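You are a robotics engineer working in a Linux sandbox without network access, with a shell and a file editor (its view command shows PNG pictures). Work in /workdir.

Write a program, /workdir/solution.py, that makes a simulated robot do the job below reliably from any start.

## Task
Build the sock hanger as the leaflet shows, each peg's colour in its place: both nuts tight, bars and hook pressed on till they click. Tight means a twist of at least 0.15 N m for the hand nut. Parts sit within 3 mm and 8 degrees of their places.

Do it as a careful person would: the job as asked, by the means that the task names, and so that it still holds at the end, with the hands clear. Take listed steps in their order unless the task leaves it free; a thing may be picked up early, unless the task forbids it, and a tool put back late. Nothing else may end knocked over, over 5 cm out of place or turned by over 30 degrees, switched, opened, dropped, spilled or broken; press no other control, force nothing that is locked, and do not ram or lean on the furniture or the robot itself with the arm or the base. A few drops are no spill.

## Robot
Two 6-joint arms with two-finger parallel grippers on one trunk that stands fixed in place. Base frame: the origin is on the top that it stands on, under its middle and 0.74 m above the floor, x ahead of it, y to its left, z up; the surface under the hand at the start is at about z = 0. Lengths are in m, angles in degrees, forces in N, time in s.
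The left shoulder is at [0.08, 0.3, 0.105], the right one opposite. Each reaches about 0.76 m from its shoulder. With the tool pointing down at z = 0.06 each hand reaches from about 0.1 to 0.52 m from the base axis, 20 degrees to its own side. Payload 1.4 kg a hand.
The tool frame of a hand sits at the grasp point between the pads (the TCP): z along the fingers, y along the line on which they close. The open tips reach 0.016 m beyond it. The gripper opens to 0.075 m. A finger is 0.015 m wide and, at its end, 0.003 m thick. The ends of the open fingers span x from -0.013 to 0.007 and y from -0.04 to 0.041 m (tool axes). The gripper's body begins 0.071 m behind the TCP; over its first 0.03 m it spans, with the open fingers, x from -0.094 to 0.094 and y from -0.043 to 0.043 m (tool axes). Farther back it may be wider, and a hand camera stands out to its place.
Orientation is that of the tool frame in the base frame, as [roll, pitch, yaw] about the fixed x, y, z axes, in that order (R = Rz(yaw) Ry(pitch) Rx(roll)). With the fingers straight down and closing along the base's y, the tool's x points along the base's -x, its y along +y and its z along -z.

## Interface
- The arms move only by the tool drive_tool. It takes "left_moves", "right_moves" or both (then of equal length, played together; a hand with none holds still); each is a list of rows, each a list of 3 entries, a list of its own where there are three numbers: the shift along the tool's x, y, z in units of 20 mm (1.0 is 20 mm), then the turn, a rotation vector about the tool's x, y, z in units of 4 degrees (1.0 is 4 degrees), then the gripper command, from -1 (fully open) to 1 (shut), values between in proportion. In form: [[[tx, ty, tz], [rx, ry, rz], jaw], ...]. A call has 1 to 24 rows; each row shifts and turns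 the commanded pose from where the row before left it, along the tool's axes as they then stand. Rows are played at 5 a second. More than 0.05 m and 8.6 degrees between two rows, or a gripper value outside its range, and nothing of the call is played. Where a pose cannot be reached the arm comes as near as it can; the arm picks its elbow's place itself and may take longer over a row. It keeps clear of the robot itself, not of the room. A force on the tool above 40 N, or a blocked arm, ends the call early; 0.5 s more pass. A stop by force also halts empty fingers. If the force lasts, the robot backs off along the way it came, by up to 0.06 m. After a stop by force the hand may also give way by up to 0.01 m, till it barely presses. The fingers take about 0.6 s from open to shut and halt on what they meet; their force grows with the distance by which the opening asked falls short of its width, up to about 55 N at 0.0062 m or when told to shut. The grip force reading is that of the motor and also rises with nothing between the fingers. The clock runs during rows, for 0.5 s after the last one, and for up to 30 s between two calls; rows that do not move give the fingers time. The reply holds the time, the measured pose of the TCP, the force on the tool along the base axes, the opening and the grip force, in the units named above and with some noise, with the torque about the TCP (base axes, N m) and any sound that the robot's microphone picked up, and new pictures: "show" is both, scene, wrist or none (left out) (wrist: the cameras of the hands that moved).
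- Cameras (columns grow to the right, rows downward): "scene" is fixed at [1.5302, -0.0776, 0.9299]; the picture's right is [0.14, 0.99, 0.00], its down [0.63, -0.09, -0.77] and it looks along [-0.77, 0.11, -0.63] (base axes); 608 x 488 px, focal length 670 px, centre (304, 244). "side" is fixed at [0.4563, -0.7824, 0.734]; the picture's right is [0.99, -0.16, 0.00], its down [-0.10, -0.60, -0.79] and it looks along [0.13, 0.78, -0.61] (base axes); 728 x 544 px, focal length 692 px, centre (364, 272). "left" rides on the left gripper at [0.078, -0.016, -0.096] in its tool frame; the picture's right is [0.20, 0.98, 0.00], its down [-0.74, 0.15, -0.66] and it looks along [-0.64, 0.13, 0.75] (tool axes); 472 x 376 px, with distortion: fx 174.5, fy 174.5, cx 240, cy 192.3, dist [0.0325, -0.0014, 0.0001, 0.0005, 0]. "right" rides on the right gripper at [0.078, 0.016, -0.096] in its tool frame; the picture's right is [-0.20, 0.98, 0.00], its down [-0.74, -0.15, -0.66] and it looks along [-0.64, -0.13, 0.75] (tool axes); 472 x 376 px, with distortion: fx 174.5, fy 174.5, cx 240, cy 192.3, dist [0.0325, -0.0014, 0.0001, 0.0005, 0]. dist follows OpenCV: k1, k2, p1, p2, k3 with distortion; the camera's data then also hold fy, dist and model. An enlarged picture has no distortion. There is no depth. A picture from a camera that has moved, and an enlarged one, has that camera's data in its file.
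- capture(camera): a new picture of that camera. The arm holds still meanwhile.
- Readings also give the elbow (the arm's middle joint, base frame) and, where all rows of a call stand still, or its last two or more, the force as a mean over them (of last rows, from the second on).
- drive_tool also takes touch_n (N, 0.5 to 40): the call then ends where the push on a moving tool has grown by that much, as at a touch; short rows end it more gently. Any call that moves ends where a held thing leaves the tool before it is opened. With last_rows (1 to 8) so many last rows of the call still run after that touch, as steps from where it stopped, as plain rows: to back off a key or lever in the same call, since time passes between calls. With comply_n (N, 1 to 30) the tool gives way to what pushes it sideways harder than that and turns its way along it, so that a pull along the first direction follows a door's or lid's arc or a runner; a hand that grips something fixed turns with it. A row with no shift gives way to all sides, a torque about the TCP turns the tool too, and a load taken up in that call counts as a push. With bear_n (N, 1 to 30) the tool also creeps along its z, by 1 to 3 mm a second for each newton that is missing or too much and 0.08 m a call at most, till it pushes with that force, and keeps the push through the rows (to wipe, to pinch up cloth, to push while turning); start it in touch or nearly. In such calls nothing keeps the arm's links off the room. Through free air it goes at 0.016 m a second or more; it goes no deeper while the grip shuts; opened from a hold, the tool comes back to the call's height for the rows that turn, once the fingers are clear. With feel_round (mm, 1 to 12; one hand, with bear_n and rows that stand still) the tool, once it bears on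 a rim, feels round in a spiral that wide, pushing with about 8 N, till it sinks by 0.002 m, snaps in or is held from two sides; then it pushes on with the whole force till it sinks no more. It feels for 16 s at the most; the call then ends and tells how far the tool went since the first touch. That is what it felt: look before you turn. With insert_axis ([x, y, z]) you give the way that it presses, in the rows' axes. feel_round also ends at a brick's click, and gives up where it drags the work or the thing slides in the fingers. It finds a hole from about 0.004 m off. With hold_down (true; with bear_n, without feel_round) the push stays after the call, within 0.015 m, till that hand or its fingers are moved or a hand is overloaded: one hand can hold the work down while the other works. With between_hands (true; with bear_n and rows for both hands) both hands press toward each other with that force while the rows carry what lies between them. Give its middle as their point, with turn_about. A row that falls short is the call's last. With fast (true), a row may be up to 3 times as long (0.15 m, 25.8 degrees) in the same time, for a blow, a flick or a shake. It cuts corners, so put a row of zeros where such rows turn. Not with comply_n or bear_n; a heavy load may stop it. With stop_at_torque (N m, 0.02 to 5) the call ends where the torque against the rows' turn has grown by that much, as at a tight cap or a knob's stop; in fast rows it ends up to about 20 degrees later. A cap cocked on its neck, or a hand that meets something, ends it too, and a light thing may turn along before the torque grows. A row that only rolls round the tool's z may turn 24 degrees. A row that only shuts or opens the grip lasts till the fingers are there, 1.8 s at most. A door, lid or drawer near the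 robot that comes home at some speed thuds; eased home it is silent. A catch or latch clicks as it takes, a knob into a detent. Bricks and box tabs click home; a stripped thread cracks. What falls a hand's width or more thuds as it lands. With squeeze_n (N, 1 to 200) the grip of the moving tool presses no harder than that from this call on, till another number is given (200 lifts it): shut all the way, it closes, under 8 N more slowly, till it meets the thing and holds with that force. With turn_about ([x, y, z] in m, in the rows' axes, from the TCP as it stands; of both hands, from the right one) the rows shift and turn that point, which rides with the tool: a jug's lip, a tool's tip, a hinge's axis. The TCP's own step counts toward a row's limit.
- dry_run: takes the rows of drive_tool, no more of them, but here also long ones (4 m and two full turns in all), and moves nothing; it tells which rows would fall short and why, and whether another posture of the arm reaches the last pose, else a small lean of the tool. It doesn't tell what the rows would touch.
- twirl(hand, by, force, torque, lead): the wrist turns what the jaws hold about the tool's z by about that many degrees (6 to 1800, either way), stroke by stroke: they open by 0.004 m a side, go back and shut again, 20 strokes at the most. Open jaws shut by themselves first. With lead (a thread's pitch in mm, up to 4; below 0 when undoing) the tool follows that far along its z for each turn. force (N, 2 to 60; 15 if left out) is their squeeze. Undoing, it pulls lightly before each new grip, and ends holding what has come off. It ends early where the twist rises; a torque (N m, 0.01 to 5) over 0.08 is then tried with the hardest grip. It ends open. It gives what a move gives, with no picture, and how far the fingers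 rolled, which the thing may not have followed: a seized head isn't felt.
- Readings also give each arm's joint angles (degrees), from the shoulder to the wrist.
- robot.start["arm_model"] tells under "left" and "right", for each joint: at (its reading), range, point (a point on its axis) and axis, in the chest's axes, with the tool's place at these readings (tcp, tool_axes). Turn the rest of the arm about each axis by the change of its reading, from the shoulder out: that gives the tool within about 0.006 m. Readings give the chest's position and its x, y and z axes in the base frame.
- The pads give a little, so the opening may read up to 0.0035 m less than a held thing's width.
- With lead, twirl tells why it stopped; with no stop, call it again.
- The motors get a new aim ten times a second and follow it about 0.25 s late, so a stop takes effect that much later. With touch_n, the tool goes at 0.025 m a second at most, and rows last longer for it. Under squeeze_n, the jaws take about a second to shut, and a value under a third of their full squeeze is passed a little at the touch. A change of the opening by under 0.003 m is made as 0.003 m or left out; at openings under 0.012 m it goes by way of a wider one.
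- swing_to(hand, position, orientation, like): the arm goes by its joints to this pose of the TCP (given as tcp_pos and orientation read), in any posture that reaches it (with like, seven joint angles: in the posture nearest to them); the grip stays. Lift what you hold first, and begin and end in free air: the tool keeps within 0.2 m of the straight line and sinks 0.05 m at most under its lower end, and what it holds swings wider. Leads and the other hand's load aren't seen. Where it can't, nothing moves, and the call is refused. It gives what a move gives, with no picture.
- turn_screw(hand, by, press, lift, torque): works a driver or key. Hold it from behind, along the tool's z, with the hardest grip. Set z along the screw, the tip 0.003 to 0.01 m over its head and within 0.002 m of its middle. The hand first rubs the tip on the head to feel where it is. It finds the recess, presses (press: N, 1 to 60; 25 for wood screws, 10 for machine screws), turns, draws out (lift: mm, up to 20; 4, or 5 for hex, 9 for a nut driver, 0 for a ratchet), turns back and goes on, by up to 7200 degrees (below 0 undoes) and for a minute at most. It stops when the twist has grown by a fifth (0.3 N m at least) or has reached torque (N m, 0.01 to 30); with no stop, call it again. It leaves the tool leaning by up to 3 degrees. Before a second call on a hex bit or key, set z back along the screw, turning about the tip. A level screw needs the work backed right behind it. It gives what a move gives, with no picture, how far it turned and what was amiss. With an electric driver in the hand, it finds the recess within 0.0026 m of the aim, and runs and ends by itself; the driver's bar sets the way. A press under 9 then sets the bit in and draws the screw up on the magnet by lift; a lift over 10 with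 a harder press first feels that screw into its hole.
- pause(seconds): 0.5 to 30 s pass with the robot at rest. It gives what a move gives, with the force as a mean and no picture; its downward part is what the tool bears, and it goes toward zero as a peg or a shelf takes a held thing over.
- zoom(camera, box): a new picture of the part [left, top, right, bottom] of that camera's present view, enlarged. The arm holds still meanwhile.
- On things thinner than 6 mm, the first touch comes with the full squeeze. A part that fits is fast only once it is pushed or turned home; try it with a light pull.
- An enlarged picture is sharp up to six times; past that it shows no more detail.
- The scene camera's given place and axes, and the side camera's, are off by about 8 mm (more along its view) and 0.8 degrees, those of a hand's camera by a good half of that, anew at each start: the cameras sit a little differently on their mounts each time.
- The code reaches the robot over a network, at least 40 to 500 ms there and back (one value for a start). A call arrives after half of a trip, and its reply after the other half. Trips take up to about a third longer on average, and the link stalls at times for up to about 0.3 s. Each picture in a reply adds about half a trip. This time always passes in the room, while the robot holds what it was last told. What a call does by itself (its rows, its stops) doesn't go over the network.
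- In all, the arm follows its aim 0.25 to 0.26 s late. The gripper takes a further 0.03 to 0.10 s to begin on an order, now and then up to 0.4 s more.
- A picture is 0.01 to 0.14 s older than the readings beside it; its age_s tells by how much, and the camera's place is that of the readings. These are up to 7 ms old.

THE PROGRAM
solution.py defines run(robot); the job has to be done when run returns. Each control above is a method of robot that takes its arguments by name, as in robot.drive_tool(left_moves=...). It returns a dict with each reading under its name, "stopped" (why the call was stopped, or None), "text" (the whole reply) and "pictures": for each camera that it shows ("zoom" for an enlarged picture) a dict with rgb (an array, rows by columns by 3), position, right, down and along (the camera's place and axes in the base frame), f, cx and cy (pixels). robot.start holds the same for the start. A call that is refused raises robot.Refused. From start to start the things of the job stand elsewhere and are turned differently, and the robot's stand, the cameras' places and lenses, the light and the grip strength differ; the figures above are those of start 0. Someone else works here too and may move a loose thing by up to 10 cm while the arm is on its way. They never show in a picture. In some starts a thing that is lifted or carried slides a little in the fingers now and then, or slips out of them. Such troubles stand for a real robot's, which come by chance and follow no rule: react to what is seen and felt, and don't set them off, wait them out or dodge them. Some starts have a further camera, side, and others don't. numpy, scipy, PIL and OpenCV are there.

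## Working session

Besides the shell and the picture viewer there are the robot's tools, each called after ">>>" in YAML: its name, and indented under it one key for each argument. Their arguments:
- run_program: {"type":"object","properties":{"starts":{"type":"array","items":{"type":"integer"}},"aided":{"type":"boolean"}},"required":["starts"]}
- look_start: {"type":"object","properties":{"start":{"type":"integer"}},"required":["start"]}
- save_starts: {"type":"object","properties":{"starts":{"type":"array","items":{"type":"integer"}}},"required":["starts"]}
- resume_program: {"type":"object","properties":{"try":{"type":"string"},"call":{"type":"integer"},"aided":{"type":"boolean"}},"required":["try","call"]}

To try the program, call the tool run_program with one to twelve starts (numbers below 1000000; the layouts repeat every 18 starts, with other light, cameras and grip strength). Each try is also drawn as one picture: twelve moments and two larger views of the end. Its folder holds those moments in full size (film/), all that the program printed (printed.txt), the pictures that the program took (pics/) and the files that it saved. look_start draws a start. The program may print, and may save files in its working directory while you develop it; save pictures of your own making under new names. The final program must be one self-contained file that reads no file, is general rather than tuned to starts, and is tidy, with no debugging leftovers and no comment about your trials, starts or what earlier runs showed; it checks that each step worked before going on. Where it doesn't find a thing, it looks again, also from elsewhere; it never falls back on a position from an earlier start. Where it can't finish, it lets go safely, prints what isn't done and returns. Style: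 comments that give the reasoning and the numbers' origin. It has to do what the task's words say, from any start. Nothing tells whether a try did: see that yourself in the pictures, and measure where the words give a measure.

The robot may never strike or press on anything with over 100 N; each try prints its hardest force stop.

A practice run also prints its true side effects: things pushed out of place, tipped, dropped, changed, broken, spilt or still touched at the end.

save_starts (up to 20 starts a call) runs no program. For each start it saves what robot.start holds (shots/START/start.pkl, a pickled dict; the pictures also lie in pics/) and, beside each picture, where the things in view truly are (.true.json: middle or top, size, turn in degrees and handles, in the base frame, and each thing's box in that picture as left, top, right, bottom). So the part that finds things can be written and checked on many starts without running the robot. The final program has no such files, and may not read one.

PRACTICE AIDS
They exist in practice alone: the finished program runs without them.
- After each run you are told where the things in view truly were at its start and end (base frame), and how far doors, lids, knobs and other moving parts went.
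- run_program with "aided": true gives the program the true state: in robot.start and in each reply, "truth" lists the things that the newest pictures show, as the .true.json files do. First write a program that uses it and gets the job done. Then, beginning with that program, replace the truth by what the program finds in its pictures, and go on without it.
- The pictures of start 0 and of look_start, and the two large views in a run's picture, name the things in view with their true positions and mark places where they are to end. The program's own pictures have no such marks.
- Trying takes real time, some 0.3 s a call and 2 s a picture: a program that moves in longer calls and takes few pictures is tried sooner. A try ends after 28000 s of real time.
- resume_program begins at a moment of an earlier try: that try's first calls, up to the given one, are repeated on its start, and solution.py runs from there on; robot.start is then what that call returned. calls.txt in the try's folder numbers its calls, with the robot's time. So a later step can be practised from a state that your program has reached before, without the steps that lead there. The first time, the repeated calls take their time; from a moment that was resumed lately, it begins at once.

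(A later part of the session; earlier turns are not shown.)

```bash
cd /workdir && cat src/75_finding.py
```

```text
# ---------------------------------------------------------------- finding things

def paint_distance(features, paint):
    """How unlike a paint each colour is, in standard deviations. Shade and sheen change the
    brightness and the saturation much, but the hue hardly at all."""
    nominal = PAINT_FEATURES[paint]
    vivid = np.linalg.norm(nominal[..., 1:], axis=-1)
    hue, off = unit(nominal[..., 1:]), features - nominal * (1, 0.8, 0.8)
    along = np.sum(off[..., 1:] * hue, -1)
    across = np.linalg.norm(off[..., 1:] - along[..., None] * hue, axis=-1)
    return np.sqrt((off[..., 0] / (0.11 + 0.28 * vivid)) ** 2 + (along / (0.05 + 0.18 * vivid)) ** 2 + (across / 0.05) ** 2)


class Clues:
    """A view at a third of its size, beside what the known things would look like in it."""

    def __init__(self, view, known=()):
        self.view, self.features = view, view.features(1.0)[1::3, 1::3]
        grid = np.stack(np.meshgrid(*(np.arange(1, size, 3) for size in view.size)), -1)
        self.rays = view.rays(grid.reshape(-1, 2))
        self.depth, self.paint = np.full(grid.shape[:2], np.inf), np.full(grid.shape[:2], -1)
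        self.explain(list(known) + view.shades)
        mat = self.paint == PAINTS.index('mat')
        if mat.mean() > 0.02:  # the mat is a neutral grey, so it shows the camera's colour cast
            self.features = self.features - np.median(self.features[mat] - PAINT_FEATURES[self.paint[mat]], 0) * np.float32([0, 1, 1])

    def explain(self, bodies):
        depth, paint = (hit.reshape(self.depth.shape) for hit in first_hits(bodies, self.view.eye.world()[:3, 3], self.rays))
        self.paint, self.depth = np.where(depth < self.depth, paint, self.paint), np.minimum(depth, self.depth)

    def seek(self, paint):
        """Rates each pixel, from -1 to 1, for showing this paint rather than what is known to be there."""
        paint = PAINTS.index(paint)
        known = np.where(self.paint < 0, 2.5, np.minimum(paint_distance(self.features, self.paint), 3))
        for ground in ('mat', 'table'):  # these shine, so they are compared with themselves, as a whole and nearby
            mask = self.paint == PAINTS.index(ground)
            if mask.any():
                blur = self.view.f / 3 * 0.02 / np.median(self.depth[mask])
                near = cv2.GaussianBlur(np.dstack([self.features, mask]) * mask[..., None], (0, 0), blur)[mask]
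                usual = np.array(np.broadcast_arrays(np.median(self.features[mask], 0), near[:, :3] / near[:, 3:]))
                known[mask] = np.minimum(np.linalg.norm(self.features[mask] - usual, axis=2).min(0) / 0.07, 3)
        self.rating = np.clip(np.maximum(known, 1.2) - np.maximum(paint_distance(self.features, paint), 1.2), -0.4, 1)
        alike = cv2.dilate((self.paint == paint).astype(np.uint8), np.ones((3, 3))) > 0
        self.rating[alike] = np.minimum(self.rating[alike], 0)
        wide = cv2.GaussianBlur(self.rating, (0, 0), self.view.f / 3 * 0.025 / np.median(self.depth[self.paint >= 0]))
        self.rating -= np.clip(2 * wide - 0.3, 0, np.maximum(self.rating, 0))  # no part is as big as a table or an arm

    def rate(self, points):
        """The rating at each point, or 0 where it can't be seen."""
        local = apply(inv(self.view.eye.world()), points).astype(np.float32)
        at = np.floor((self.view.centre + 0.5 + self.view.f * local[..., :2] / np.maximum(local[..., 2:], 0.01)) / 3).astype(int)
        inside = np.all((at >= 0) & (at < self.rating.shape[::-1]), -1)
        column, row = np.moveaxis(at * inside[..., None], -1, 0)
        return self.rating[row, column] * (inside & (np.linalg.norm(local, axis=-1) < self.depth[row, column] + 4 * MM))


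def merits(clues, Ts, points, weights=1.0):
    """How well the views agree with a thing's points, for each of a batch of its poses."""
    out = []
    for batch in np.array_split(Ts, len(Ts) // 4000 + 1):
        placed = points @ batch[:, :3, :3].transpose(0, 2, 1) + batch[:, None, :3, 3]
        out.append(sum(clue.rate(placed) for clue in clues))
    return np.mean(np.concatenate(out) * weights, 1)


def likeness(clues, Ts, name):
    """The merits of poses of a part. Its lit side tells most: in the shade, grey is as dark as the mat."""
    points, normals = CORES[name]
    lit = np.clip(Ts[:, 2, :3] @ normals.T + 0.25, 0, 1)
    return merits(clues, Ts, points, lit / lit.mean(1, keepdims=True))


def apart(places, merit, distance, most):
    """Indices of the best places, no two of them close together."""
    picks, left = [], np.argsort(-merit)
    while len(left) and len(picks) < most:
        picks.append(left[0])
        left = left[np.linalg.norm(places[left] - places[left[0]], axis=1) > distance]
    return picks


def core_points(shape, count=120):
    """Points just under the surface of a shape, and the way out from each."""
    points = np.random.default_rng(0).uniform(shape.low, shape.high, (40000, 3))
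    points = points[np.abs(shape.gap(points) + 1.2 * MM) < 0.7 * MM][:count]
    return points, unit(shape.gap(points[:, None] + 2.5 * MM * np.eye(3)) - shape.gap(points[:, None] - 2.5 * MM * np.eye(3)))


def patch(x, y, counts):
    """Points (m) of a grid over a level oblong (mm), and points 15 mm outside its rim."""
    xs, ys = (np.linspace(low + 15, high - 15, count) for (low, high), count in zip((x, y), counts))
    inside = [(a, b, 0) for a in xs for b in ys]
    outside = [(a, b, 0) for a in xs for b in (y[0] - 15, y[1] + 15)] + [(a, b, 0) for a in (x[0] - 15, x[1] + 15) for b in ys]
    return np.array(inside + outside) * MM, np.r_[np.ones(len(inside)), -np.ones(len(outside))]


PAGE = LEAFLET_BOARD @ pose(rot_z(math.pi) @ rot_x(90 * DEG))  # x to the reader's right, y up the page
SEATS = {'spine': [shift(z=SPINE_TOP * MM)],
         **dict.fromkeys(COLOURS, [shift(x * MM, k * RACK_PITCH * MM, RACK_TOP * MM) for x in RACK_ROWS for k in range(-2, 3)])}
KIT_LIST = ['spine'] + 4 * ['blue'] + 4 * ['yellow'] + 2 * ['red'] + 4 * ['bar'] + 2 * ['nut'] + ['post', 'hook']
RESTS = np.array([np.eye(3), rot_x(math.pi), rot_x(90 * DEG), rot_x(-90 * DEG), rot_y(90 * DEG), rot_y(-90 * DEG)])
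CELL = 3 * MM
CELLS = np.stack(np.meshgrid(np.arange(-0.5, 0.47, CELL), np.arange(-0.36, 0.19, CELL), [0.0], indexing='ij'), -1)[:, :, 0]
ON_MAT = np.all(np.abs(CELLS[..., :2]) < (0.37, 0.128), -1)
UNKNOWN_SHAPE = Shape([box(about(0, 740), about(0, 255), (0, SPINE_TOP + STUD_HEIGHT), 'clear', lines='none')])
# Postures with the hand off the tray and over the bare table, against which the black fingers show well.
ASIDE = {'left': [np.array([swing, -20, 95, 72, 0, 0]) * DEG for swing in (60, 40)],
         'right': [np.array([-40, -25, 75, 60, yaw, 0]) * DEG for yaw in (-15, 15)]}
CORES = {name: core_points(SHAPES[name]) for name in KIT_LIST}
EYES = [[(x, BAR_EYE), (x, -BAR_EYE), (-x, -BAR_EYE), (-x, BAR_EYE)] for x in TENONS[::-1]] + [[(SPINE_EYE, 0), (-SPINE_EYE, 0)]]
PLAN_MIDDLE, PLAN_SCALE = np.array([100.8, 44.6]), 0.364
PART_PAINTS = {'spine': 'white', 'bar': 'teal', 'nut': 'orange', 'post': 'grey', 'hook': 'white', **{c: c for c in COLOURS}}


def best_of(entries):
    return max(entries, key=lambda entry: entry[0])


def standing(shift_mm, turn_deg):
    """Covariance of the pose of a thing that stands on a level surface."""
    return spread((shift_mm, shift_mm, 0.01), (0.01, 0.01, turn_deg))


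class Finder(Cell):
    def named(self, name, parent):
        return [thing for thing in self.things if thing.name == name and thing.parent is parent]

    def kit(self):
        return [thing for thing in self.things if thing.name != 'leaflet']

    # --- looking

    def sight(self, camera, part):
        """How many points of a part's outline a fixed camera would show, enlarged."""
        width, height = 6 * camera.size
        picture = {'rgb': np.broadcast_to(0, (height, width, 3)), 'f': 6 * camera.f, 'cx': width / 2, 'cy': height / 2}
        return Outline(View(picture, camera.frame), part, self.scene(), 6).plain.sum()

    def look(self, arm, region, free=(), witness=None, pressed=False):
        """Fits the hand and the free things to its camera's view of a region, and to the view of
        the fixed camera that shows most of the `witness`: the one lacks depth, the other detail."""
        views = [self.snap(arm.camera, region)]
        if witness is not None:
            views.append(self.snap(max(self.fixed, key=lambda camera: self.sight(camera, witness)), region))
        steady = [] if pressed else self.kit()
        return self.fit(views, list(free), [thing for thing in self.things if thing in steady or set(thing.chain()) & set(free)])

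    def lookout(self, arm, point, earlier=()):
        """A pose of the hand, well clear of things, from which its camera sees a point past the
        fingers; if it can be, from another side than from the `earlier` places."""
        outward = math.atan2(*(point - arm.kin.base)[1::-1])
        best, others = (-math.inf, None), [body for body in self.scene() if body not in arm.bodies()]
        for turn, tilt, distance in itertools.product((0, -30, 30, -60, 60), (0, 15, 30, 45, 60), (0.25, 0.33, 0.42, 0.55)):
            rot = pointing(outward + turn * DEG, tilt * DEG)
            sight = rot @ rot_y(-17 * DEG)[:, 2]  # the middle of what the hand leaves free of the picture
            place = point - distance * sight
            T = pose(rot, place - rot @ arm.camera.frame.T[:3, 3])
            joints = arm.joints(T)[None]
            if arm.kin.margin(joints) < 8 * DEG:
                continue
            hidden = first_hits(others, place, unit(cube(point, 0.015) - place))[0] < distance - 0.04
            again = sum(max(0, sight @ unit(point - other)) ** 12 for other in earlier)
            merit = -8 * distance - abs(turn) / 100 - 4 * hidden.mean() - 4 * again
            if merit > best[0] and self.gaps(arm, joints, 0.03, self.other(arm).bodies(), reach=0.04).min() > 0.035:
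                best = (merit, T)
        return best

    # --- the tray and the leaflet

    def standing_places(self, clues, points, weights, most):
        """The likeliest poses of a big thing that stands on the table within the arms' reach."""
        x, y, yaw = np.reshape(np.meshgrid(np.arange(0.1, 0.8, 0.03), np.arange(-0.6, 0.7, 0.03), np.arange(0, 360, 8) * DEG), (3, -1))
        Ts = poses(turns(2, yaw), np.c_[x, y, 0 * x])
        for size in (1, 0.6, 0.3):
            best = Ts[np.argsort(-merits(clues, Ts, points, weights))[:300]]
            jitter = self.random.standard_normal((15, 300, 3)) * size
            Ts = (best @ poses(turns(2, jitter[..., 2] * 3 * DEG), jitter * (0.012, 0.012, 0))).reshape(-1, 4, 4)
        ends = np.c_[Ts[:, :2, 3], 0.2 * Ts[:, :2, 0]]
        return Ts[apart(ends, merits(clues, Ts, points, weights), 0.02, most)]

    def find_tray(self, camera):
        """The mat is a dark oblong on the light table; the holders on it tell its ends apart."""
        clues = Clues(self.snap(camera))
        clues.rating = np.clip((np.percentile(clues.features[..., 0], 85) - 0.22 - clues.features[..., 0]) / 0.1, -1, 1)
        tray, told, best = Frame(np.eye(4), standing(10, 1.5), None, SHAPES['tray'], 'tray'), camera.frame.T, (0.45, None)
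        for T in self.standing_places([clues], *patch(about(0, 740), about(0, 255), (10, 4)), 2):
            for turn in (0, math.pi):
                tray.T = T @ pose(rot_z(turn))
                support = Fit([clues.view], [tray], self.scene() + [tray], [camera.frame, tray]).solve().support()[0]
                best = best_of([best, (support, tray.T, camera.frame.T)])
                camera.frame.T = told
        say('tray', camera.name, best[0])
        return None if best[1] is None else best[1:]

    def find_leaflet(self):
        """The page is light and has print all over it."""
        clues = [Clues(self.snap(camera), self.stand) for camera in self.fixed]
        for clue in clues:
            light = clue.view.features(0.6)[..., 0]
            paper = cv2.morphologyEx(light, cv2.MORPH_CLOSE, np.ones((7, 7)))
            near = clue.view.f * 0.02 / np.linalg.norm(clue.view.eye.T[:3, 3] - self.tray.T[:3, 3])
            ink = cv2.GaussianBlur(((paper - light > 0.06) & (paper > np.percentile(light, 85) - 0.15)).astype(np.float32), (0, 0), near)
            clue.rating = np.clip(np.minimum((paper - np.percentile(light, 85) + 0.2) / 0.08, ink / 0.04 - 1), -1, 1)[1::3, 1::3]
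        points, weights = patch(about(0, LEAFLET_WIDTH), (0, LEAFLET_SLOPE), (7, 5))
        leaflet, best = Frame(np.eye(4), standing(15, 4), None, SHAPES['leaflet'], 'leaflet'), (0.55, None)
        for leaflet.T in self.standing_places(clues, apply(PAGE, points), weights, 12):
            support, count = Fit([clue.view for clue in clues], [leaflet], self.scene() + [leaflet], [leaflet]).solve().support()
            best = best_of([best, (support * min(1, count / 100), leaflet.T)])
        say('leaflet', best[0])
        return best[1]

    def pin_to_robot(self):
        """The fixed cameras' places are told to some 2 cm. The arms' feet, whose places are
        exact, show by how much they, and with them the tray, have to be shifted."""
        robot = Frame(shift(*self.tray.T[:2, 3]), standing(20, 0.8))
        feet = [Frame(inv(robot.T) @ arm.foot.T, None, robot, FOOT_SHAPE) for arm in self.arms]
        scene = self.things + feet + [body for arm in self.arms for body in arm.bodies()]
        views = [self.snap(camera, cube(self.arms[0].foot.T[:3, 3] * (1, 1, 0), (0.09, 0.15, 0.02))) for camera in self.fixed]
        fit = Fit(views, feet, scene, [robot]).solve()
        say('pin', *fit.support())
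        if fit.support()[0] > 0.35:
            for frame in [self.tray, self.leaflet] + [camera.frame for camera in self.fixed]:
                frame.T = fit.priors[0] @ inv(robot.T) @ frame.T

    def read_colours(self, camera):
        """The pegs' colours for each group of eyes, from the leaflet's view from above."""
        spots = [apply(self.leaflet.T @ PAGE, [(np.array(eye) * PLAN_SCALE + PLAN_MIDDLE + (dx, dy)).tolist() + [0]
                                               for eye in eyes for dx in (-1, 1) for dy in (-2, 2)] * np.full(3, MM))
                 for eyes in EYES]
        view = self.snap(camera, np.concatenate([cube(spot, 0.02) for spot in np.concatenate(spots)]))
        seen = [cv2.remap(view.features(0.8), view.pixels(points)[None].astype(np.float32), None, cv2.INTER_LINEAR) for points in spots]
        unlike = {order: [np.median(paint_distance(features, PAINTS.index(paint))) for features, paint in zip(seen, order)]
                  for order in itertools.permutations(COLOURS)}
        best, second = sorted(unlike, key=lambda order: sum(unlike[order]))[:2]
        say('colours', best, np.array(unlike[best]), np.array(unlike[second]))
        return best if max(unlike[best]) < 3.5 and sum(unlike[second]) > sum(unlike[best]) + 3 else None

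    # --- the parts

    def relief(self):
        """The height of what a part could lie on, over the cells of the tray's surroundings:
        once for all known things, and once without the high ones, under which a part can roll."""
        above = apply(self.tray.T, 100 * UP)
        rays = unit(apply(self.tray.T, CELLS.reshape(-1, 3)) - above)
        top = np.maximum(above[2] + rays[:, 2] * first_hits(self.things, above, rays)[0], 0).reshape(CELLS.shape[:2])
        return np.array([top, np.where(top > 0.04, MAT_TOP * MM, top)])

    def guesses(self, name, clues, area, rests):
        """Likely poses of a loose part in an area of the cells. Poses are drawn at random round the
        spots where the views agree on its colour, let down on what lies there, and the fittest breed."""
        shape, relief, to_tray, out = SHAPES[name], self.relief(), inv(self.tray.T), []

        def dropped(Ts, layer):
            skin = apply(to_tray, SKINS[name] @ Ts[:, :3, :3].transpose(0, 2, 1) + Ts[:, None, :3, 3])
            cell = np.clip(np.rint((skin - CELLS[0, 0])[..., :2] / CELL).astype(int), 0, np.array(CELLS.shape[:2]) - 1)
            Ts[:, 2, 3] += np.max(relief[layer, cell[..., 0], cell[..., 1]] - skin[..., 2], 1) + shape.r.max()
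            return Ts

        def drawn(seed, count):
            rot = turns(2, self.random.uniform(0, 2 * math.pi, count)) @ self.random.choice(rests, count)
            at_seed = np.einsum('nij,nj->ni', rot, self.random.choice(CORES[name][0], count))
            return dropped(poses(rot, spots[seed] - at_seed + self.random.normal(0, 3 * MM, (count, 3))), layers[seed])

        heights = np.arange(6 * MM, max(shape.high[2] - shape.low[2], 0.02), 0.01)
        some = area & np.all(np.indices(area.shape) % 2, 0)
        spots = CELLS[some] + UP * (relief[:, None, some, None] + heights[:, None, None])
        layers, spots = np.repeat((0, 1), spots[0].size // 3), apply(self.tray.T, spots.reshape(-1, 3))
        merit = merits(clues, poses(np.eye(3), spots), cube(np.zeros(3), 3 * MM)[[0, 3, 5, 6]]) + 0.01 * layers
        seeds = apart(spots, merit, 0.02, 30)
        promise = np.array([likeness(clues, drawn(seed, 250), name).max() for seed in seeds])
        for seed in np.array(seeds)[apart(spots[seeds], promise, max(0.025, 0.5 * shape.radius), 5)]:
            Ts = drawn(seed, 1500)
            for size in 0.7 ** np.arange(6):
                best = Ts[np.argsort(-likeness(clues, Ts, name))[:40]]
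                steps = self.random.normal(0, size * 4 * MM, (8, 40, 3))
                rot = turns(2, 2 * steps[..., 2] / shape.radius) @ best[:, :3, :3]
                young = poses(rot, best[:, :3, 3] + (best[:, :3, :3] - rot) @ shape.middle + steps)
                Ts = np.r_[best, dropped(young.reshape(-1, 4, 4), layers[seed])]
                if size > 0.6:
                    out += list(Ts[apart(Ts[:, :3, :3].reshape(-1, 9), likeness(clues, Ts, name), 1.5, 3)[1:]])
            out.append(Ts[np.argmax(likeness(clues, Ts, name))])
        return np.reshape(out, (-1, 4, 4))

    def proof(self, part, clues):
        """Fits a part to the views' edges, and rates it by these and by its colour."""
        fit = Fit([clue.view for clue in clues], [part], self.things + self.stand + [part], [part]).solve()
        support, count = fit.support()
        return support * count / (count + 15) + 0.3 * min(1.0, likeness(clues, part.T[None], part.name)[0])

    def likeliest(self, name, clues, near=np.zeros(3), reach=math.inf, enough=0.85, seats=()):
        """The rating and pose of the part of this kind that the views show best among what is not yet known.
        A true pose rates about 1 and a false one about 0.5. Of poses that fit about as well, the plainest
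        wins: in a seat, upright, level, askew."""
        for clue in clues:
            clue.seek(PART_PAINTS[name])
        part, found = Frame(np.eye(4), spread(0.4, 0.5), None, SHAPES[name], name), [(0.0, None)]
        seats = np.array(list(seats) + [self.tray.T @ seat for seat in SEATS.get(name, ())])
        if len(seats):
            part.T = seat = seats[np.argmax(likeness(clues, seats, name))]
            found.append((self.proof(part, clues) + 0.15, seat))
        around = np.linalg.norm(apply(self.tray.T, CELLS)[..., :2] - near[:2], axis=2) < reach
        turn = 3 * MM / part.shape.radius / DEG
        for area, upright in itertools.product((around & ON_MAT, around & ~ON_MAT), (True, False)):
            if area.sum() < 20 or best_of(found)[0] > enough:
                continue
            # A bar's two faces look alike, so it is never taken to lie on its back.
            Ts, level = self.guesses(name, clues, area, RESTS[:1] if upright else RESTS[1 + (name == 'bar'):]), []
            for part.T in Ts[np.argsort(-likeness(clues, Ts, name))[:10]]:
                axes = block_diag(part.T[:3, :3], part.T[:3, :3])
                part.cov = axes.T @ standing(2.5, turn) @ axes
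                level.append((self.proof(part, clues) + 0.06 + 0.06 * upright, part.T))
            found += level
            part.cov = spread(2.5, 1.5 * turn)
            for _, part.T in sorted(level, key=lambda entry: -entry[0])[:4 * (best_of(found)[0] < enough)]:
                found.append((self.proof(part, clues), part.T))
        self.debug = found[1:]
        say('locate', name, round(best_of(found)[0], 2), None if len(found) == 1 else pose_step(self.tray.world(), best_of(found)[1]) * MMD)
        return best_of(found)

    def locate(self, name, clues, least, **limits):
        rating, T = self.likeliest(name, clues, **limits)
        if rating < least:
            return None
        part = self.add(name, inv(self.tray.T) @ T, self.tray)
        for clue in clues:
            clue.explain([part])
        return part

    def keepsake(self, view):
        """Clues from a view, which stay true when the arms move on."""
        view.eye = Frame(view.eye.world())
        view.shades = [Frame(body.world(), shape=body.shape) for arm in self.arms for body in arm.bodies()]
        return Clues(view, self.things + self.stand)

    def fixed_clues(self, regions):
        clues = []
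        for camera in self.fixed:
            views = [self.snap(camera, region) for region in regions]
            self.fit(views, [], self.kit()).keep()
            clues += [self.keepsake(view) for view in views]
        return clues

    def hand_clues(self, arms, point, size, earlier=()):
        """Takes a hand to where it overlooks a point; what it sees of known things also calibrates it."""
        places = [clue.view.eye.T[:3, 3] for clue in earlier]
        _, T, arm = best_of([(*self.lookout(arm, point, places), arm) for arm in arms])
        if T is None:
            return []
        self.rest(self.other(arm))
        self.travel(arm, T, 0.03)
        views = [self.snap(arm.camera), self.snap(arm.camera, cube(point, (size, size, 0.04)))]
        self.fit(views, [], self.kit()).keep()
        return [self.keepsake(views[1])]

    def find_furniture(self):
        """Finds the tray and the leaflet, and brings the fixed cameras into one frame with the tray."""
        seen = {camera: self.find_tray(camera) for camera in self.fixed}
        seen = {camera: result for camera, result in seen.items() if result}
        if not seen:
            return False
        self.things, self.fixed = [], list(seen)
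        self.tray = self.add('tray', seen[self.fixed[0]][0])
        for camera, (tray, eye) in seen.items():
            camera.frame.T, camera.frame.cov = self.tray.T @ inv(tray) @ eye, spread((3, 3, 8), 0.3)
        leaflet = self.find_leaflet()
        if leaflet is not None:
            self.leaflet = self.add('leaflet', leaflet)
        return leaflet is not None

    def survey(self):
        """Finds everything, and calibrates the hand cameras and the left arm on the way."""
        left, right = self.arms
        for attempt in range(3):
            if self.find_furniture():
                break
            left.slide(shift(-0.03, 0, 0.04) @ left.hand.T)
        else:
            raise Trouble('the tray and the leaflet are not both to be seen')
        self.pin_to_robot()

        # Till the parts are found, the arms keep out of the whole space that they could fill.
        self.stand.append(Frame(np.eye(4), None, self.tray, UNKNOWN_SHAPE))
        left.slide(shift(z=0.04) @ left.hand.T)
        right.slide(shift(0, -0.01, 0.03) @ right.hand.T)
        for arm, postures in ((right, [self.HOME['right']]), (left, [])):
            if not any(self.travel(arm, posture) or self.find_mount(arm) for posture in postures + ASIDE[arm.side]):
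                raise Trouble(f'the {arm.side} camera does not show its fingers')

        on_tray = lambda x: apply(self.tray.T, (x, 0, 0.04))
        clues = self.fixed_clues([apply(self.tray.T, cube((x, 0, 0.05), (0.2, 0.14, 0.05))) for x in (-0.2, 0.2)])
        missing = [name for name in KIT_LIST if name not in SEATS or not self.locate(name, clues, 0.85, reach=0)]
        for least, spots in ((0.85, (-0.3, 0.05)), (0.85, (-0.33,)), (0.82, (-0.1, -0.3)), (0.78, (0.2, -0.33))):
            for x in spots if missing else ():
                clues += self.hand_clues([left], on_tray(x), 0.13, clues)
            missing = [name for name in missing if not self.locate(name, clues, least)]
        self.stand.pop()
        if missing:
            raise Trouble('not found: ' + ', '.join(missing))
        self.spine = self.named('spine', self.tray)[0]

    def refind(self, part, seats):
        """Seeks a part that has slipped or been moved, in ever wider circles round where it last was."""
        self.things.remove(part)
        clues, last = [], part.world()[:3, 3] * (1, 1, 0) + 0.05 * UP
        for least, size in ((0.85, 0.14), (0.75, 0.14), (0.7, 0.25), (0.62, 0.45)):
            limits = dict(near=last, reach=1.4 * size, enough=1.1, seats=seats)
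            clues += self.fixed_clues([cube(last, (size, size, 0.05))])
            rating, T = self.likeliest(part.name, clues, **limits)
            spot = (apply(T, part.shape.middle), part.shape.radius + 0.04) if rating > 0.65 else (last, size)
            clues += self.hand_clues(self.arms, *spot, clues)
            found = self.locate(part.name, clues, least, **limits)
            if found:
                return found
        raise Trouble(f'the {part.name} is not to be found')
```

```bash
cd /workdir && cat src/80_handling.py
```

```text
# ---------------------------------------------------------------- taking and placing

class Hold:
    """A way to hold a part, in the part's frame: the tool's pose once the jaws are shut (T), while
    they are open (reach) and before it goes in (hover), and the part's width there."""

    def __init__(self, T, width, cost=0.0, reach=None, hover=None):
        self.T, self.width, self.cost = T, width, cost
        self.reach = T if reach is None else reach
        self.hover = shift(z=0.022) @ self.reach @ shift(z=-0.008) if hover is None else hover
        self.opening = max(width + 14 * MM, 0.02)


def fingertip(point, heading, tilt):
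    """The tool's pose that has the fingers' lowest corner at this point (mm)."""
    return pose(pointing(heading * DEG, tilt * DEG), point * MM) @ shift(-6 * MM, 0, -TIP * MM)


def grasp(point, heading, tilt):
    """Steep fingers cover more of a part when their corner lies back a little, flat ones when it lies ahead."""
    return fingertip(point + rot_z(heading * DEG)[:, 0] * 0.2 * (tilt - 45), heading, tilt)


def places(x, y, z, turns=(0, 180)):
    return [pose(rot_z(turn * DEG), np.array([x, y, z]) * MM) for turn in turns]


def holds(point, width, headings, cost=0.0, askew=(0,)):
    """Holds at a point of a part. Coming a little askew adds to the reach; the jaws then turn the part."""
    return [Hold(grasp(point, h, t), width * MM, cost + 0.03 * abs(t - 35) + 0.15 * abs(a), grasp(point, h + a, t))
            for h in headings for a in askew for t in range(11, 72, 3)]


def leaflet_holds():
    """Holds on the board's top edge, with the fingers slanting along it."""
    out = []
    for tilt in range(56, 76, 3):
        for x in range(-40, 41, 10):
            T = pose(pointing(0, tilt * DEG), np.array([x, -BOARD / 2, LEAFLET_SLOPE - 12]) * MM)
            hover = shift(0, -0.003, 0.03) @ T @ pose(rot_y(-5 * DEG) @ rot_z(-12 * DEG))
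            out.append(Hold(LEAFLET_BOARD @ T, BOARD * MM, 0.02 * abs(x) + 0.02 * tilt, hover=LEAFLET_BOARD @ hover))
            out[-1].opening = 0.045
    return out


def bar_holds():
    """Beside the hub, so that the fingers stay clear of the spine, or by an eye where the arm is too short for that."""
    return [hold for side in (-1, 1) for y, width in ((26, 12.9), (37, 12.9), (48, 12.9), (85, 19.7))
            for hold in holds(np.array([0, side * y, 2]), width, [-side * 90], y / 60, (0, -3, 3, -6, 6))]


def peg_holds():
    point = np.array([0, 0, 2])
    return holds(point, 13.7, (-90, 90), askew=(0, -5, 5)) + holds(point, 23.6, (0, 180), askew=(0, -5, 5))


def round_holds(floor, width, headings=range(0, 360, 10)):
    return holds(np.array([0, 0, floor]), width, headings)


HOLDS = {'bar': bar_holds(), 'post': round_holds(22, 15), 'nut': round_holds(8, 22), 'leaflet': leaflet_holds(),
         'hook': round_holds(4, 22, [h + turn for h in (0, 180) for turn in range(-30, 31, 10)]),
         **dict.fromkeys(COLOURS, peg_holds())}


PRESS_HOLDS = {'bar': [Hold(grasp(np.array([0, 0, 5]), heading, tilt), 17 * MM, 0.12 * abs(tilt))
                       for heading in (-90, 90) for tilt in range(-12, 66, 3)], 'hook': HOLDS['hook']}
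NUT_OPENING = 0.034
APPROACH = 15 * MM
PROUD = {'bar': 7, 'nut': 10, 'hook': 9}  # mm; how far above its place a part may sit before it is driven home
FAIR_COST = dict.fromkeys(COLOURS, 30)  # a dearer way is compared with ways that change the grip


def spine_doubt(part=None):
    """The spine has little play in its cradle, but the weight of one peg rolls it by up to 6 degrees."""
    if part is not None and part.name in COLOURS:
        return spread((0.5, 0.7, 0.7), (2.5, 0.15, 0.1))
    return spread((0.5, 0.3, 0.4), (0.4, 0.15, 0.1))


class Push:
    """An arm that pushes what it grips straight down, at a point, and turns it back if it sits askew."""

    SINKING = 8 * MM  # the foam tray mostly gives way by this much at about 3 N, and then is firm
    WIND = 20 * DEG  # a joint that is aimed 23 degrees past its place counts as blocked

    def __init__(self, arm, point, askew):
        self.arm, self.start, self.point = arm, shift(*point), apply(inv(arm.hand.T), point)
        self.tool, self.force, self.snapped = pose(rot_z(-askew)) @ inv(self.start) @ arm.hand.T, 0.0, False
        arm.bear(UP, self.point)
        self.most = min(28, self.WIND / np.abs(arm.outer_torques(arm.q) / arm.STIFFNESS).max())
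        arm.bear()

    def sunk(self):
        return self.start[2, 3] - apply(self.arm.hand.T, self.point)[2]

    def to(self, force, rock=(0, 0, 0)):
        arm = self.arm
        sinking = np.clip(self.sunk(), 0, 2 * self.SINKING) if self.force > 3 < force else min(force / 4, 1) * self.SINKING
        self.force = min(force, self.most)
        arm.bear(self.force * UP, self.point)
        reply = arm.nudge(shift(z=-sinking) @ self.start @ pose(rot_exp(rock)) @ self.tool, free=False)
        self.snapped |= 'snap' in reply.get('heard', '')
        say('  push', arm.side, round(self.force, 1), (apply(arm.hand.T, self.point) - self.start[:3, 3]) @ KIT[:3, :3] * 1e3, rot_log((arm.hand.T @ inv(self.tool))[:3, :3]) @ KIT[:3, :3] / DEG, arm.force, (arm.aim - arm.q) / DEG if arm.aim is not None else None)
        if reply['stopped']:
            raise Trouble(f'the {arm.side} arm was stopped while pressing')

    def home(self, fast):
        """The least twist on a push fit makes it bind, so the hand rocks round as the force grows."""
        for step in range(24):
            if not self.snapped and not fast:
                self.to(min(7 + 3 * step, 11 + step), rot_z(2.4 * step)[:, 0] * 2 * DEG)
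        while self.force > 4:
            self.to(max(4, self.force - 8))


class Station:
    """A pose of a part on a base frame, where it can be taken or left. It goes in straight down,
    first meets the base `entry` above that pose, and is let go `drop` above it."""

    def __init__(self, base, goal, entry=0.0, drop=0.0, cost=0.0, part=None):
        self.base, self.goal, self.entry, self.drop, self.cost, self.part = base, goal, entry, drop, cost, part
        self.rise = entry - drop + APPROACH

    def world(self):
        return self.base.world() @ shift(z=self.drop) @ self.goal


def station_of(part):
    """A peg hangs deep in its slot, and whatever is up on the spine may sit on a stud."""
    T = part.world()
    deep = PEG_LENGTH - 7 if part.name in COLOURS and lean_of(T) < 45 * DEG else 15 * (T[2, 3] > 0.08 or part.name == 'leaflet')
    return Station(part.parent, part.T, deep * MM, part=part)


class Handling(Finder):
    # --- planning

    def strain(self, arm, tools):
        """A cost for working at the first of some poses and passing the others, in batches. It grows
        near a joint's stop, and as the elbow straightens, where the hand's height scatters most."""
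        joints = arm.joints(tools)
        margins = np.maximum(arm.kin.margin(joints), 1e-9)
        margin = np.minimum(margins[..., 0], margins.min(-1) + 4 * DEG)
        cost = (6 * DEG / margin) ** 2 + (40 * DEG / (joints[..., 0, 2] - FOREARM_BEND)) ** 2
        return np.where(margins.min(-1) > 1e-9, cost, np.inf)

    def full_strain(self, arm, station, hold, moved):
        """The same for one hold at one station, with a cost for coming near things."""
        T = station.world()
        tool = T @ (hold.reach if station.part else hold.T)
        tools = np.array([tool, T @ hold.hover, shift(z=station.rise) @ tool])
        cost = self.strain(arm, tools)
        if cost == math.inf or (station.part and station.part.shape.gap(apply(hold.T, arm.palm_skin)).min() < 2 * MM):
            return math.inf
        ignore = ([station.part] if station.part else moved) + self.other(arm).bodies()
        gap = self.gaps(arm, arm.joints(tools), hold.opening, ignore, reach=0.012).min()
        return cost + (4 * MM / gap) ** 2 if gap > 0 else math.inf

    def plan(self, parts, ends, arms, holds, relays=()):
        """The cheapest way to bring one of the parts to one of the ends by one of the arms, with up to two
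        changes of grip at the relays. Returns its cost and its first leg: arm, start, hold and end.
        Gaps take long to work out, so this is done only along the way that looks best so far."""
        stations = [station_of(part) for part in parts] + ends + list(relays)
        kinds = np.repeat([0, 1, 2], [len(parts), len(ends), len(relays)])
        grips = list(itertools.product(self.arms, holds))
        Ts = np.array([station.world() for station in stations])[:, None]
        tools = np.where(kinds[:, None, None, None], Ts @ [hold.T for hold in holds], Ts @ [hold.reach for hold in holds])
        cost = np.hstack([self.strain(arm, tools[:, :, None]) + np.where((kinds != 1) | (arm in arms), 0.1, np.inf)[:, None]
                          for arm in self.arms]).astype(np.float32)
        of_station, of_grip = (np.array(costs, np.float32) for costs in ([s.cost for s in stations], [h.cost for _, h in grips]))
        sure = set()
        while len(sure) < 4000:
            to_go, legs = np.where(kinds == 1, of_station, np.inf), []
            for _ in range(3 if len(relays) else 1):
                leaving = cost + to_go[:, None]
                taking = cost + (leaving.min(0) + of_grip)
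                legs.append((taking.min(1), taking.argmin(1), leaving.argmin(0)))
                to_go = np.where(kinds == 2, legs[-1][0] + of_station, np.inf)
            total, last, at = min((leg[0][i], count, i) for count, leg in enumerate(legs) for i in range(len(parts)))
            if total == math.inf:
                break
            way = []
            for _, grip, end in legs[last::-1]:
                way += [(at, grip[at]), (end[grip[at]], grip[at])]
                at = way[-1][0]
            if sure.issuperset(way):
                arm, hold = grips[way[0][1]]
                say('plan', parts[0].name, round(total, 1), len(sure), [(grips[g][0].side, (pose_step(self.tray.T, stations[i].world())[:3] * 1e3).round().tolist(), tilt(inv(KIT) @ stations[i].world() @ grips[g][1].T)[:2]) for i, g in way])
                return total, arm, stations[way[0][0]], hold, stations[way[1][0]]
            for i, grip in set(way) - sure:
                cost[i, grip] = self.full_strain(grips[grip][0], stations[i], grips[grip][1], parts * (len(parts) == 1))
            sure.update(way)
        return (math.inf,)

    def relays(self, name):
        """Free places where a part can be left for another grip: a rack's slot, or anywhere on the mat."""
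        if name in COLOURS:
            taken = [thing.T[:3, 3] for thing in self.things if thing.parent is self.tray]
            return [Station(self.tray, seat @ turn, PEG_LENGTH * MM, 4 * MM, 6) for seat in SEATS[name] for turn in places(0, 0, 0)
                    if np.linalg.norm(taken - seat[:3, 3], axis=1).min() > 0.02]
        Ts = np.array([T for x in range(-340, 341, 40) for y in range(-100, 101, 40) for T in places(x, y, MAT_TOP, range(0, 360, 30))])
        points = (SKINS[name] * (1, 1, 0) + 0.02 * UP) @ Ts[:, :3, :3].transpose(0, 2, 1) + Ts[:, None, :3, 3]
        gap = np.min([thing.shape.gap(apply(inv(thing.world()) @ self.tray.T, points)).min(1) for thing in self.things], 0)
        return [Station(self.tray, T, cost=2.5) for T in Ts[(gap > 0.015) & np.all(np.abs(points[..., :2]) < (0.365, 0.122), (1, 2))]]

    # --- taking

    def attach(self, arm, part, hold):
        """The pads centre the part and square it up; along their faces it stays as it lay."""
        miss = pose_step(part.world() @ hold.reach, arm.hand.T) * (1, 0, 1, 0, 1, 0)
        part.T, part.parent, arm.load, arm.held = inv(step_pose(hold.T, miss)), arm.hand, part, arm.width

    def detach(self, arm, parent):
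        part, arm.load = arm.load, None
        part.T, part.parent = inv(parent.world()) @ part.world(), parent
        arm.bear()

    def carrying(self, arm, T):
        """The tool's pose that has the load at T."""
        return T @ inv(arm.load.T)

    def grip(self, arm, part, hold):
        self.travel(arm, part.world() @ hold.hover, hold.opening)
        region = cube((part.world() @ hold.T)[:3, 3], 0.06)
        loose = part if part.parent is self.tray else self.spine
        level = lean_of(part.T) < 0.5 * DEG
        loose.cov = spine_doubt() if loose is not part else spread((2, 2, 0.5), (0.3, 0.3, 1.5)) if level else spread(2, 3)
        fit = self.look(arm, region, [loose], None if level or loose is not part else part)
        if not fit.shows(part):
            fit.undo()
            raise Trouble(f'the {part.name} is not where it was')
        fit.keep()
        T = part.world() @ hold.reach
        arm.slide(shift(z=5 * MM) @ T)
        self.look(arm, region).keep()
        arm.settle(T)
        say('  grip', (arm.hand.T - T)[:3, 3] @ KIT[:3, :3] * 1e3)
        arm.set_jaws(0, 200)
        if not -4.2 * MM < arm.width - hold.width < 3 * MM:  # the pads give by up to 3.5 mm
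            raise Trouble(f'the jaws did not close on the {part.name}')

    def take(self, arm, start, hold):
        self.grip(arm, start.part, hold)
        self.attach(arm, start.part, hold)
        arm.slide(shift(z=start.rise) @ arm.hand.T)

    # --- placing

    def watch(self, arm, base, point, doubt=1.0, pressed=False):
        """Finds the load in the hand, and the hand against what is to take it."""
        part, holders = arm.load, base.chain()[:-2]
        base.cov = spread(0.2, (0.1, 0.1, 0.25))
        self.spine.cov = spine_doubt(part) + pressed * spread((0, 0, 1.4), (1, 0.25, 0))
        self.tray.cov = spread((0.2, 0.2, 1.4), 0.05)
        axes = block_diag(part.T[:3, :3], part.T[:3, :3])
        slid = axes.T @ spread((5, 0.5, 5), (1, 9, 1)) @ axes  # it can slide and turn along the pads
        for part.cov in (spread(doubt, doubt), slid + spread(1, 1)):
            fit = self.look(arm, cube(point, 0.045), [part] + (holders or [self.tray] * pressed), part, pressed)
            if fit.shows(part, 0.6):
                return fit
            fit.undo()
        raise Trouble(f'the {part.name} is not seen in the hand')

    def enter(self, arm, end):
        """Lowers the load a little way into its place. Each move scatters by about as much as the
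        parts have play, so it may take some tries. The arm is so soft that a miss does no harm,
        and a look shows by how much it missed."""
        part, base, aside = arm.load, end.base, np.zeros(2)
        tip = -PEG_LENGTH * MM * UP * (part.name in COLOURS)

        def over(height):
            return self.carrying(arm, base.world() @ shift(*aside, end.entry + height) @ end.goal)

        def stands():
            return apply(inv(base.world()) @ part.world(), tip) - apply(end.goal, tip) - end.entry * UP

        mouth = apply(base.world() @ end.goal, 0.5 * end.entry * UP)
        self.travel(arm, over(APPROACH))
        self.watch(arm, base, mouth, 2.5).keep()
        if end.entry == 0:
            return arm.slide(over(-MM), 0.3, free=False)
        for attempt in range(16):
            arm.nudge(over(7 * MM))
            if attempt % 4 == 0 or part.name in COLOURS:
                self.watch(arm, base, mouth).keep()
            say('  over', stands() * 1e3, 'aside', aside * 1e3, 'roll', round(rot_log(self.spine.T[:3, :3])[0] / DEG, 1))
            arm.nudge(over(-6 * MM), free=False)
            read = stands()
            fit = self.watch(arm, base, mouth, pressed=True)
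            seen, rot = stands(), pose_step(base.world() @ end.goal, part.world())[3:]
            say('  peck', read * 1e3, 'seen', seen * 1e3, rot / DEG, 'base', pose_step(fit.priors[-1], fit.free[-1].T) * MMD)
            fit.undo()
            if seen[2] < -1.8 * MM:
                break
            aside -= np.clip(seen[:2], -3 * MM, 3 * MM) * max(0.6 - 0.1 * attempt, 0.3)
        else:
            raise Trouble(f'the {part.name} did not go in')
        if end.entry - end.drop > 9 * MM:
            arm.slide(self.carrying(arm, end.world()), 0.3, free=False)
            say('  down', pose_step(base.world() @ end.goal, part.world()) * MMD, arm.force)

    def leave(self, arm, hold, end):
        part = arm.load
        self.enter(arm, end)
        back = arm.hand.T @ inv(hold.T) @ hold.hover
        self.detach(arm, end.base)
        arm.set_jaws(hold.opening)
        part.T = end.goal.copy()
        arm.slide(back)
        self.check(arm, part)

    def check(self, arm, part):
        """Looks whether a part that was just let go sits about where it is thought to."""
        loose = [self.spine] if self.spine in part.chain() else []
        part.cov, self.spine.cov = spread((1, 1, 4), 1.5) if loose else standing(1.5, 2), spine_doubt(part)
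        fit = self.look(arm, cube(apply(part.world(), part.shape.middle), 0.06), [part] + loose, part)
        say(part.name, pose_step(fit.priors[-1 - len(loose)], part.T) * MMD, 'spine', pose_step(shift(z=.088), self.spine.T) * MMD)
        if not fit.shows(part):
            fit.undo()
            raise Trouble(f'the {part.name} is not where it was left')
        fit.keep()

    def sits(self, part, end):
        """Whether a part is at an end: nuts and push fits stay up on their mates till they are driven home."""
        miss = pose_step(end.base.world() @ end.goal, part.world())
        if part.name == 'nut':
            miss[3:] = lean_of(inv(end.base.world()) @ part.world()), 0, 0
        slack = 3 * MM if end.entry else 8 * MM
        return np.hypot(*miss[:2]) < slack and -4 * MM < miss[2] < PROUD.get(part.name, 3) * MM and np.linalg.norm(miss[3:]) < 8 * DEG

    def back_off(self, arm, opening):
        arm.bear()
        arm.set_jaws(max(opening, arm.width))
        with contextlib.suppress(Trouble):
            arm.slide(shift(z=0.022) @ arm.hand.T @ shift(z=-0.008))

    def recover(self, arm, hold, start, ends):
        """After a mishap the part is put back if it is still held, and else sought. Returns it."""
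        part = start.part
        if arm.load is not None:
            try:
                arm.slide(shift(z=0.015) @ arm.hand.T, 0.3)
                self.leave(arm, hold, Station(start.base, start.goal, start.entry, 4 * MM * (start.entry > 0)))
                return part
            except Trouble as trouble:
                print(trouble)
        if arm.load is not None:
            raise Trouble(f'the {part.name} can neither be placed nor put back')
        self.back_off(arm, hold.opening)
        return self.refind(part, [end.base.world() @ end.goal for end in ends])

    def bring(self, parts, ends, arms=None):
        """Brings one of the parts to one of the ends, whatever goes wrong on the way, and returns it."""
        name, arms = parts[0].name, arms or self.arms
        for _ in range(10):
            way = self.plan(parts, ends, arms, HOLDS[name])
            if way[0] > FAIR_COST.get(name, 8):
                way = self.plan(parts, ends, arms, HOLDS[name], self.relays(name))
            if len(way) == 1:
                raise Trouble(f'neither arm can take the {name} to its place')
            _, arm, start, hold, end = way
            part = start.part
            try:
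                self.rest(self.other(arm))
                self.take(arm, start, hold)
                self.leave(arm, hold, end)
            except Trouble as trouble:
                print(trouble)
                say('TROUBLE', trouble)
                part = self.recover(arm, hold, start, ends)
            for end in ends:
                if self.sits(part, end):
                    part.T, part.parent = inv(end.base.world()) @ part.world(), end.base
                    return part
            parts = [part]
        raise Trouble(f'the {name} did not get to its place')

    # --- pressing

    def press(self, team):
        """Each arm of a team pushes its part home till it snaps; meanwhile the other one bears down
        a little as a counterweight."""
        pushes, holds = {}, {}
        for arm in self.arms:
            if arm not in team:
                self.rest(arm)
        for arm, part in team.items():
            way = self.plan([part], [Station(part.parent, part.T)], [arm], PRESS_HOLDS[part.name])
            if len(way) == 1:
                raise Trouble(f'the {arm.side} arm can\'t get at the {part.name} to press it')
            holds[arm] = way[3]
        try:
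            for arm, part in team.items():
                self.grip(arm, part, holds[arm])
                pushes[part] = Push(arm, apply(part.world(), 0.005 * UP), wrap(yaw_of(part.T), math.pi))
            for force in (1.5, 4):
                for push in pushes.values():
                    push.to(force)
            for part, push in pushes.items():
                push.home(part in self.fast)
            for force in (1.5, 0):
                for push in pushes.values():
                    push.to(force)
        finally:
            self.fast |= {part for part, push in pushes.items() if push.snapped}
            for arm in team:
                arm.bear()
                arm.set_jaws(holds[arm].opening)
            for arm in team:
                self.back_off(arm, holds[arm].opening)

    # --- turning

    def stroke(self, arm, stud):
        """The longest clockwise stroke round a nut, as tool poses about the foot of its stud.
        The wrist can't stand upright this far out, so the slanting hand has to swing round the stud."""
        headings = math.degrees(math.atan2(*(stud - arm.kin.base)[1::-1])) + np.arange(90, -91, -3)
        best = []
        for tilt in range(35, 61, 5):
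            tools = np.array([grasp(np.array([0, 0, PLATE + 11]), heading, tilt) for heading in headings])
            joints = arm.joints(shift(*stud) @ tools)
            free = (arm.kin.margin(joints) > 5 * DEG) & (joints[:, 2] - FOREARM_BEND > 28 * DEG)
            if free.any():
                free[free] = self.gaps(arm, joints[free], NUT_OPENING, self.other(arm).bodies(), reach=0.012).min(1) > 4 * MM
            for run in np.split(np.arange(len(tools)), np.nonzero(np.diff(free))[0] + 1):
                if free[run[0]] and len(run) > len(best) + 1:
                    best = tools[run]
        return best

    def turn(self, arm, tools, squeeze, pace, **options):
        """One stroke: grips, turns, opens and swings back. Returns how far it turned, and whether it was stopped."""
        arm.settle(tools[0], 2.5 * MM, 3)
        arm.set_jaws(0, squeeze)
        if abs(arm.width - 0.0205) > 2.5 * MM:
            arm.set_jaws(NUT_OPENING)
            raise Trouble('the jaws did not close on the nut')
        start = arm.hand.T
        arm.bear(1.2 * UP)  # else the scatter in height could lift the light hanger off its cradle
        reply = arm.follow(arm.joints(tools), pace, free=False, **options)
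        turned = -yaw_of(arm.hand.T @ inv(start))
        say('  turn', squeeze, round(turned / DEG), arm.width, arm.torque, reply['stopped'], [k for k in reply if k.startswith('stop')])
        arm.bear()
        arm.set_jaws(NUT_OPENING)
        arm.follow(arm.joints(tools[:max(2, round(turned / (3 * DEG)) + 1)][::-1]), 1.25)
        return turned, reply['stopped']
```

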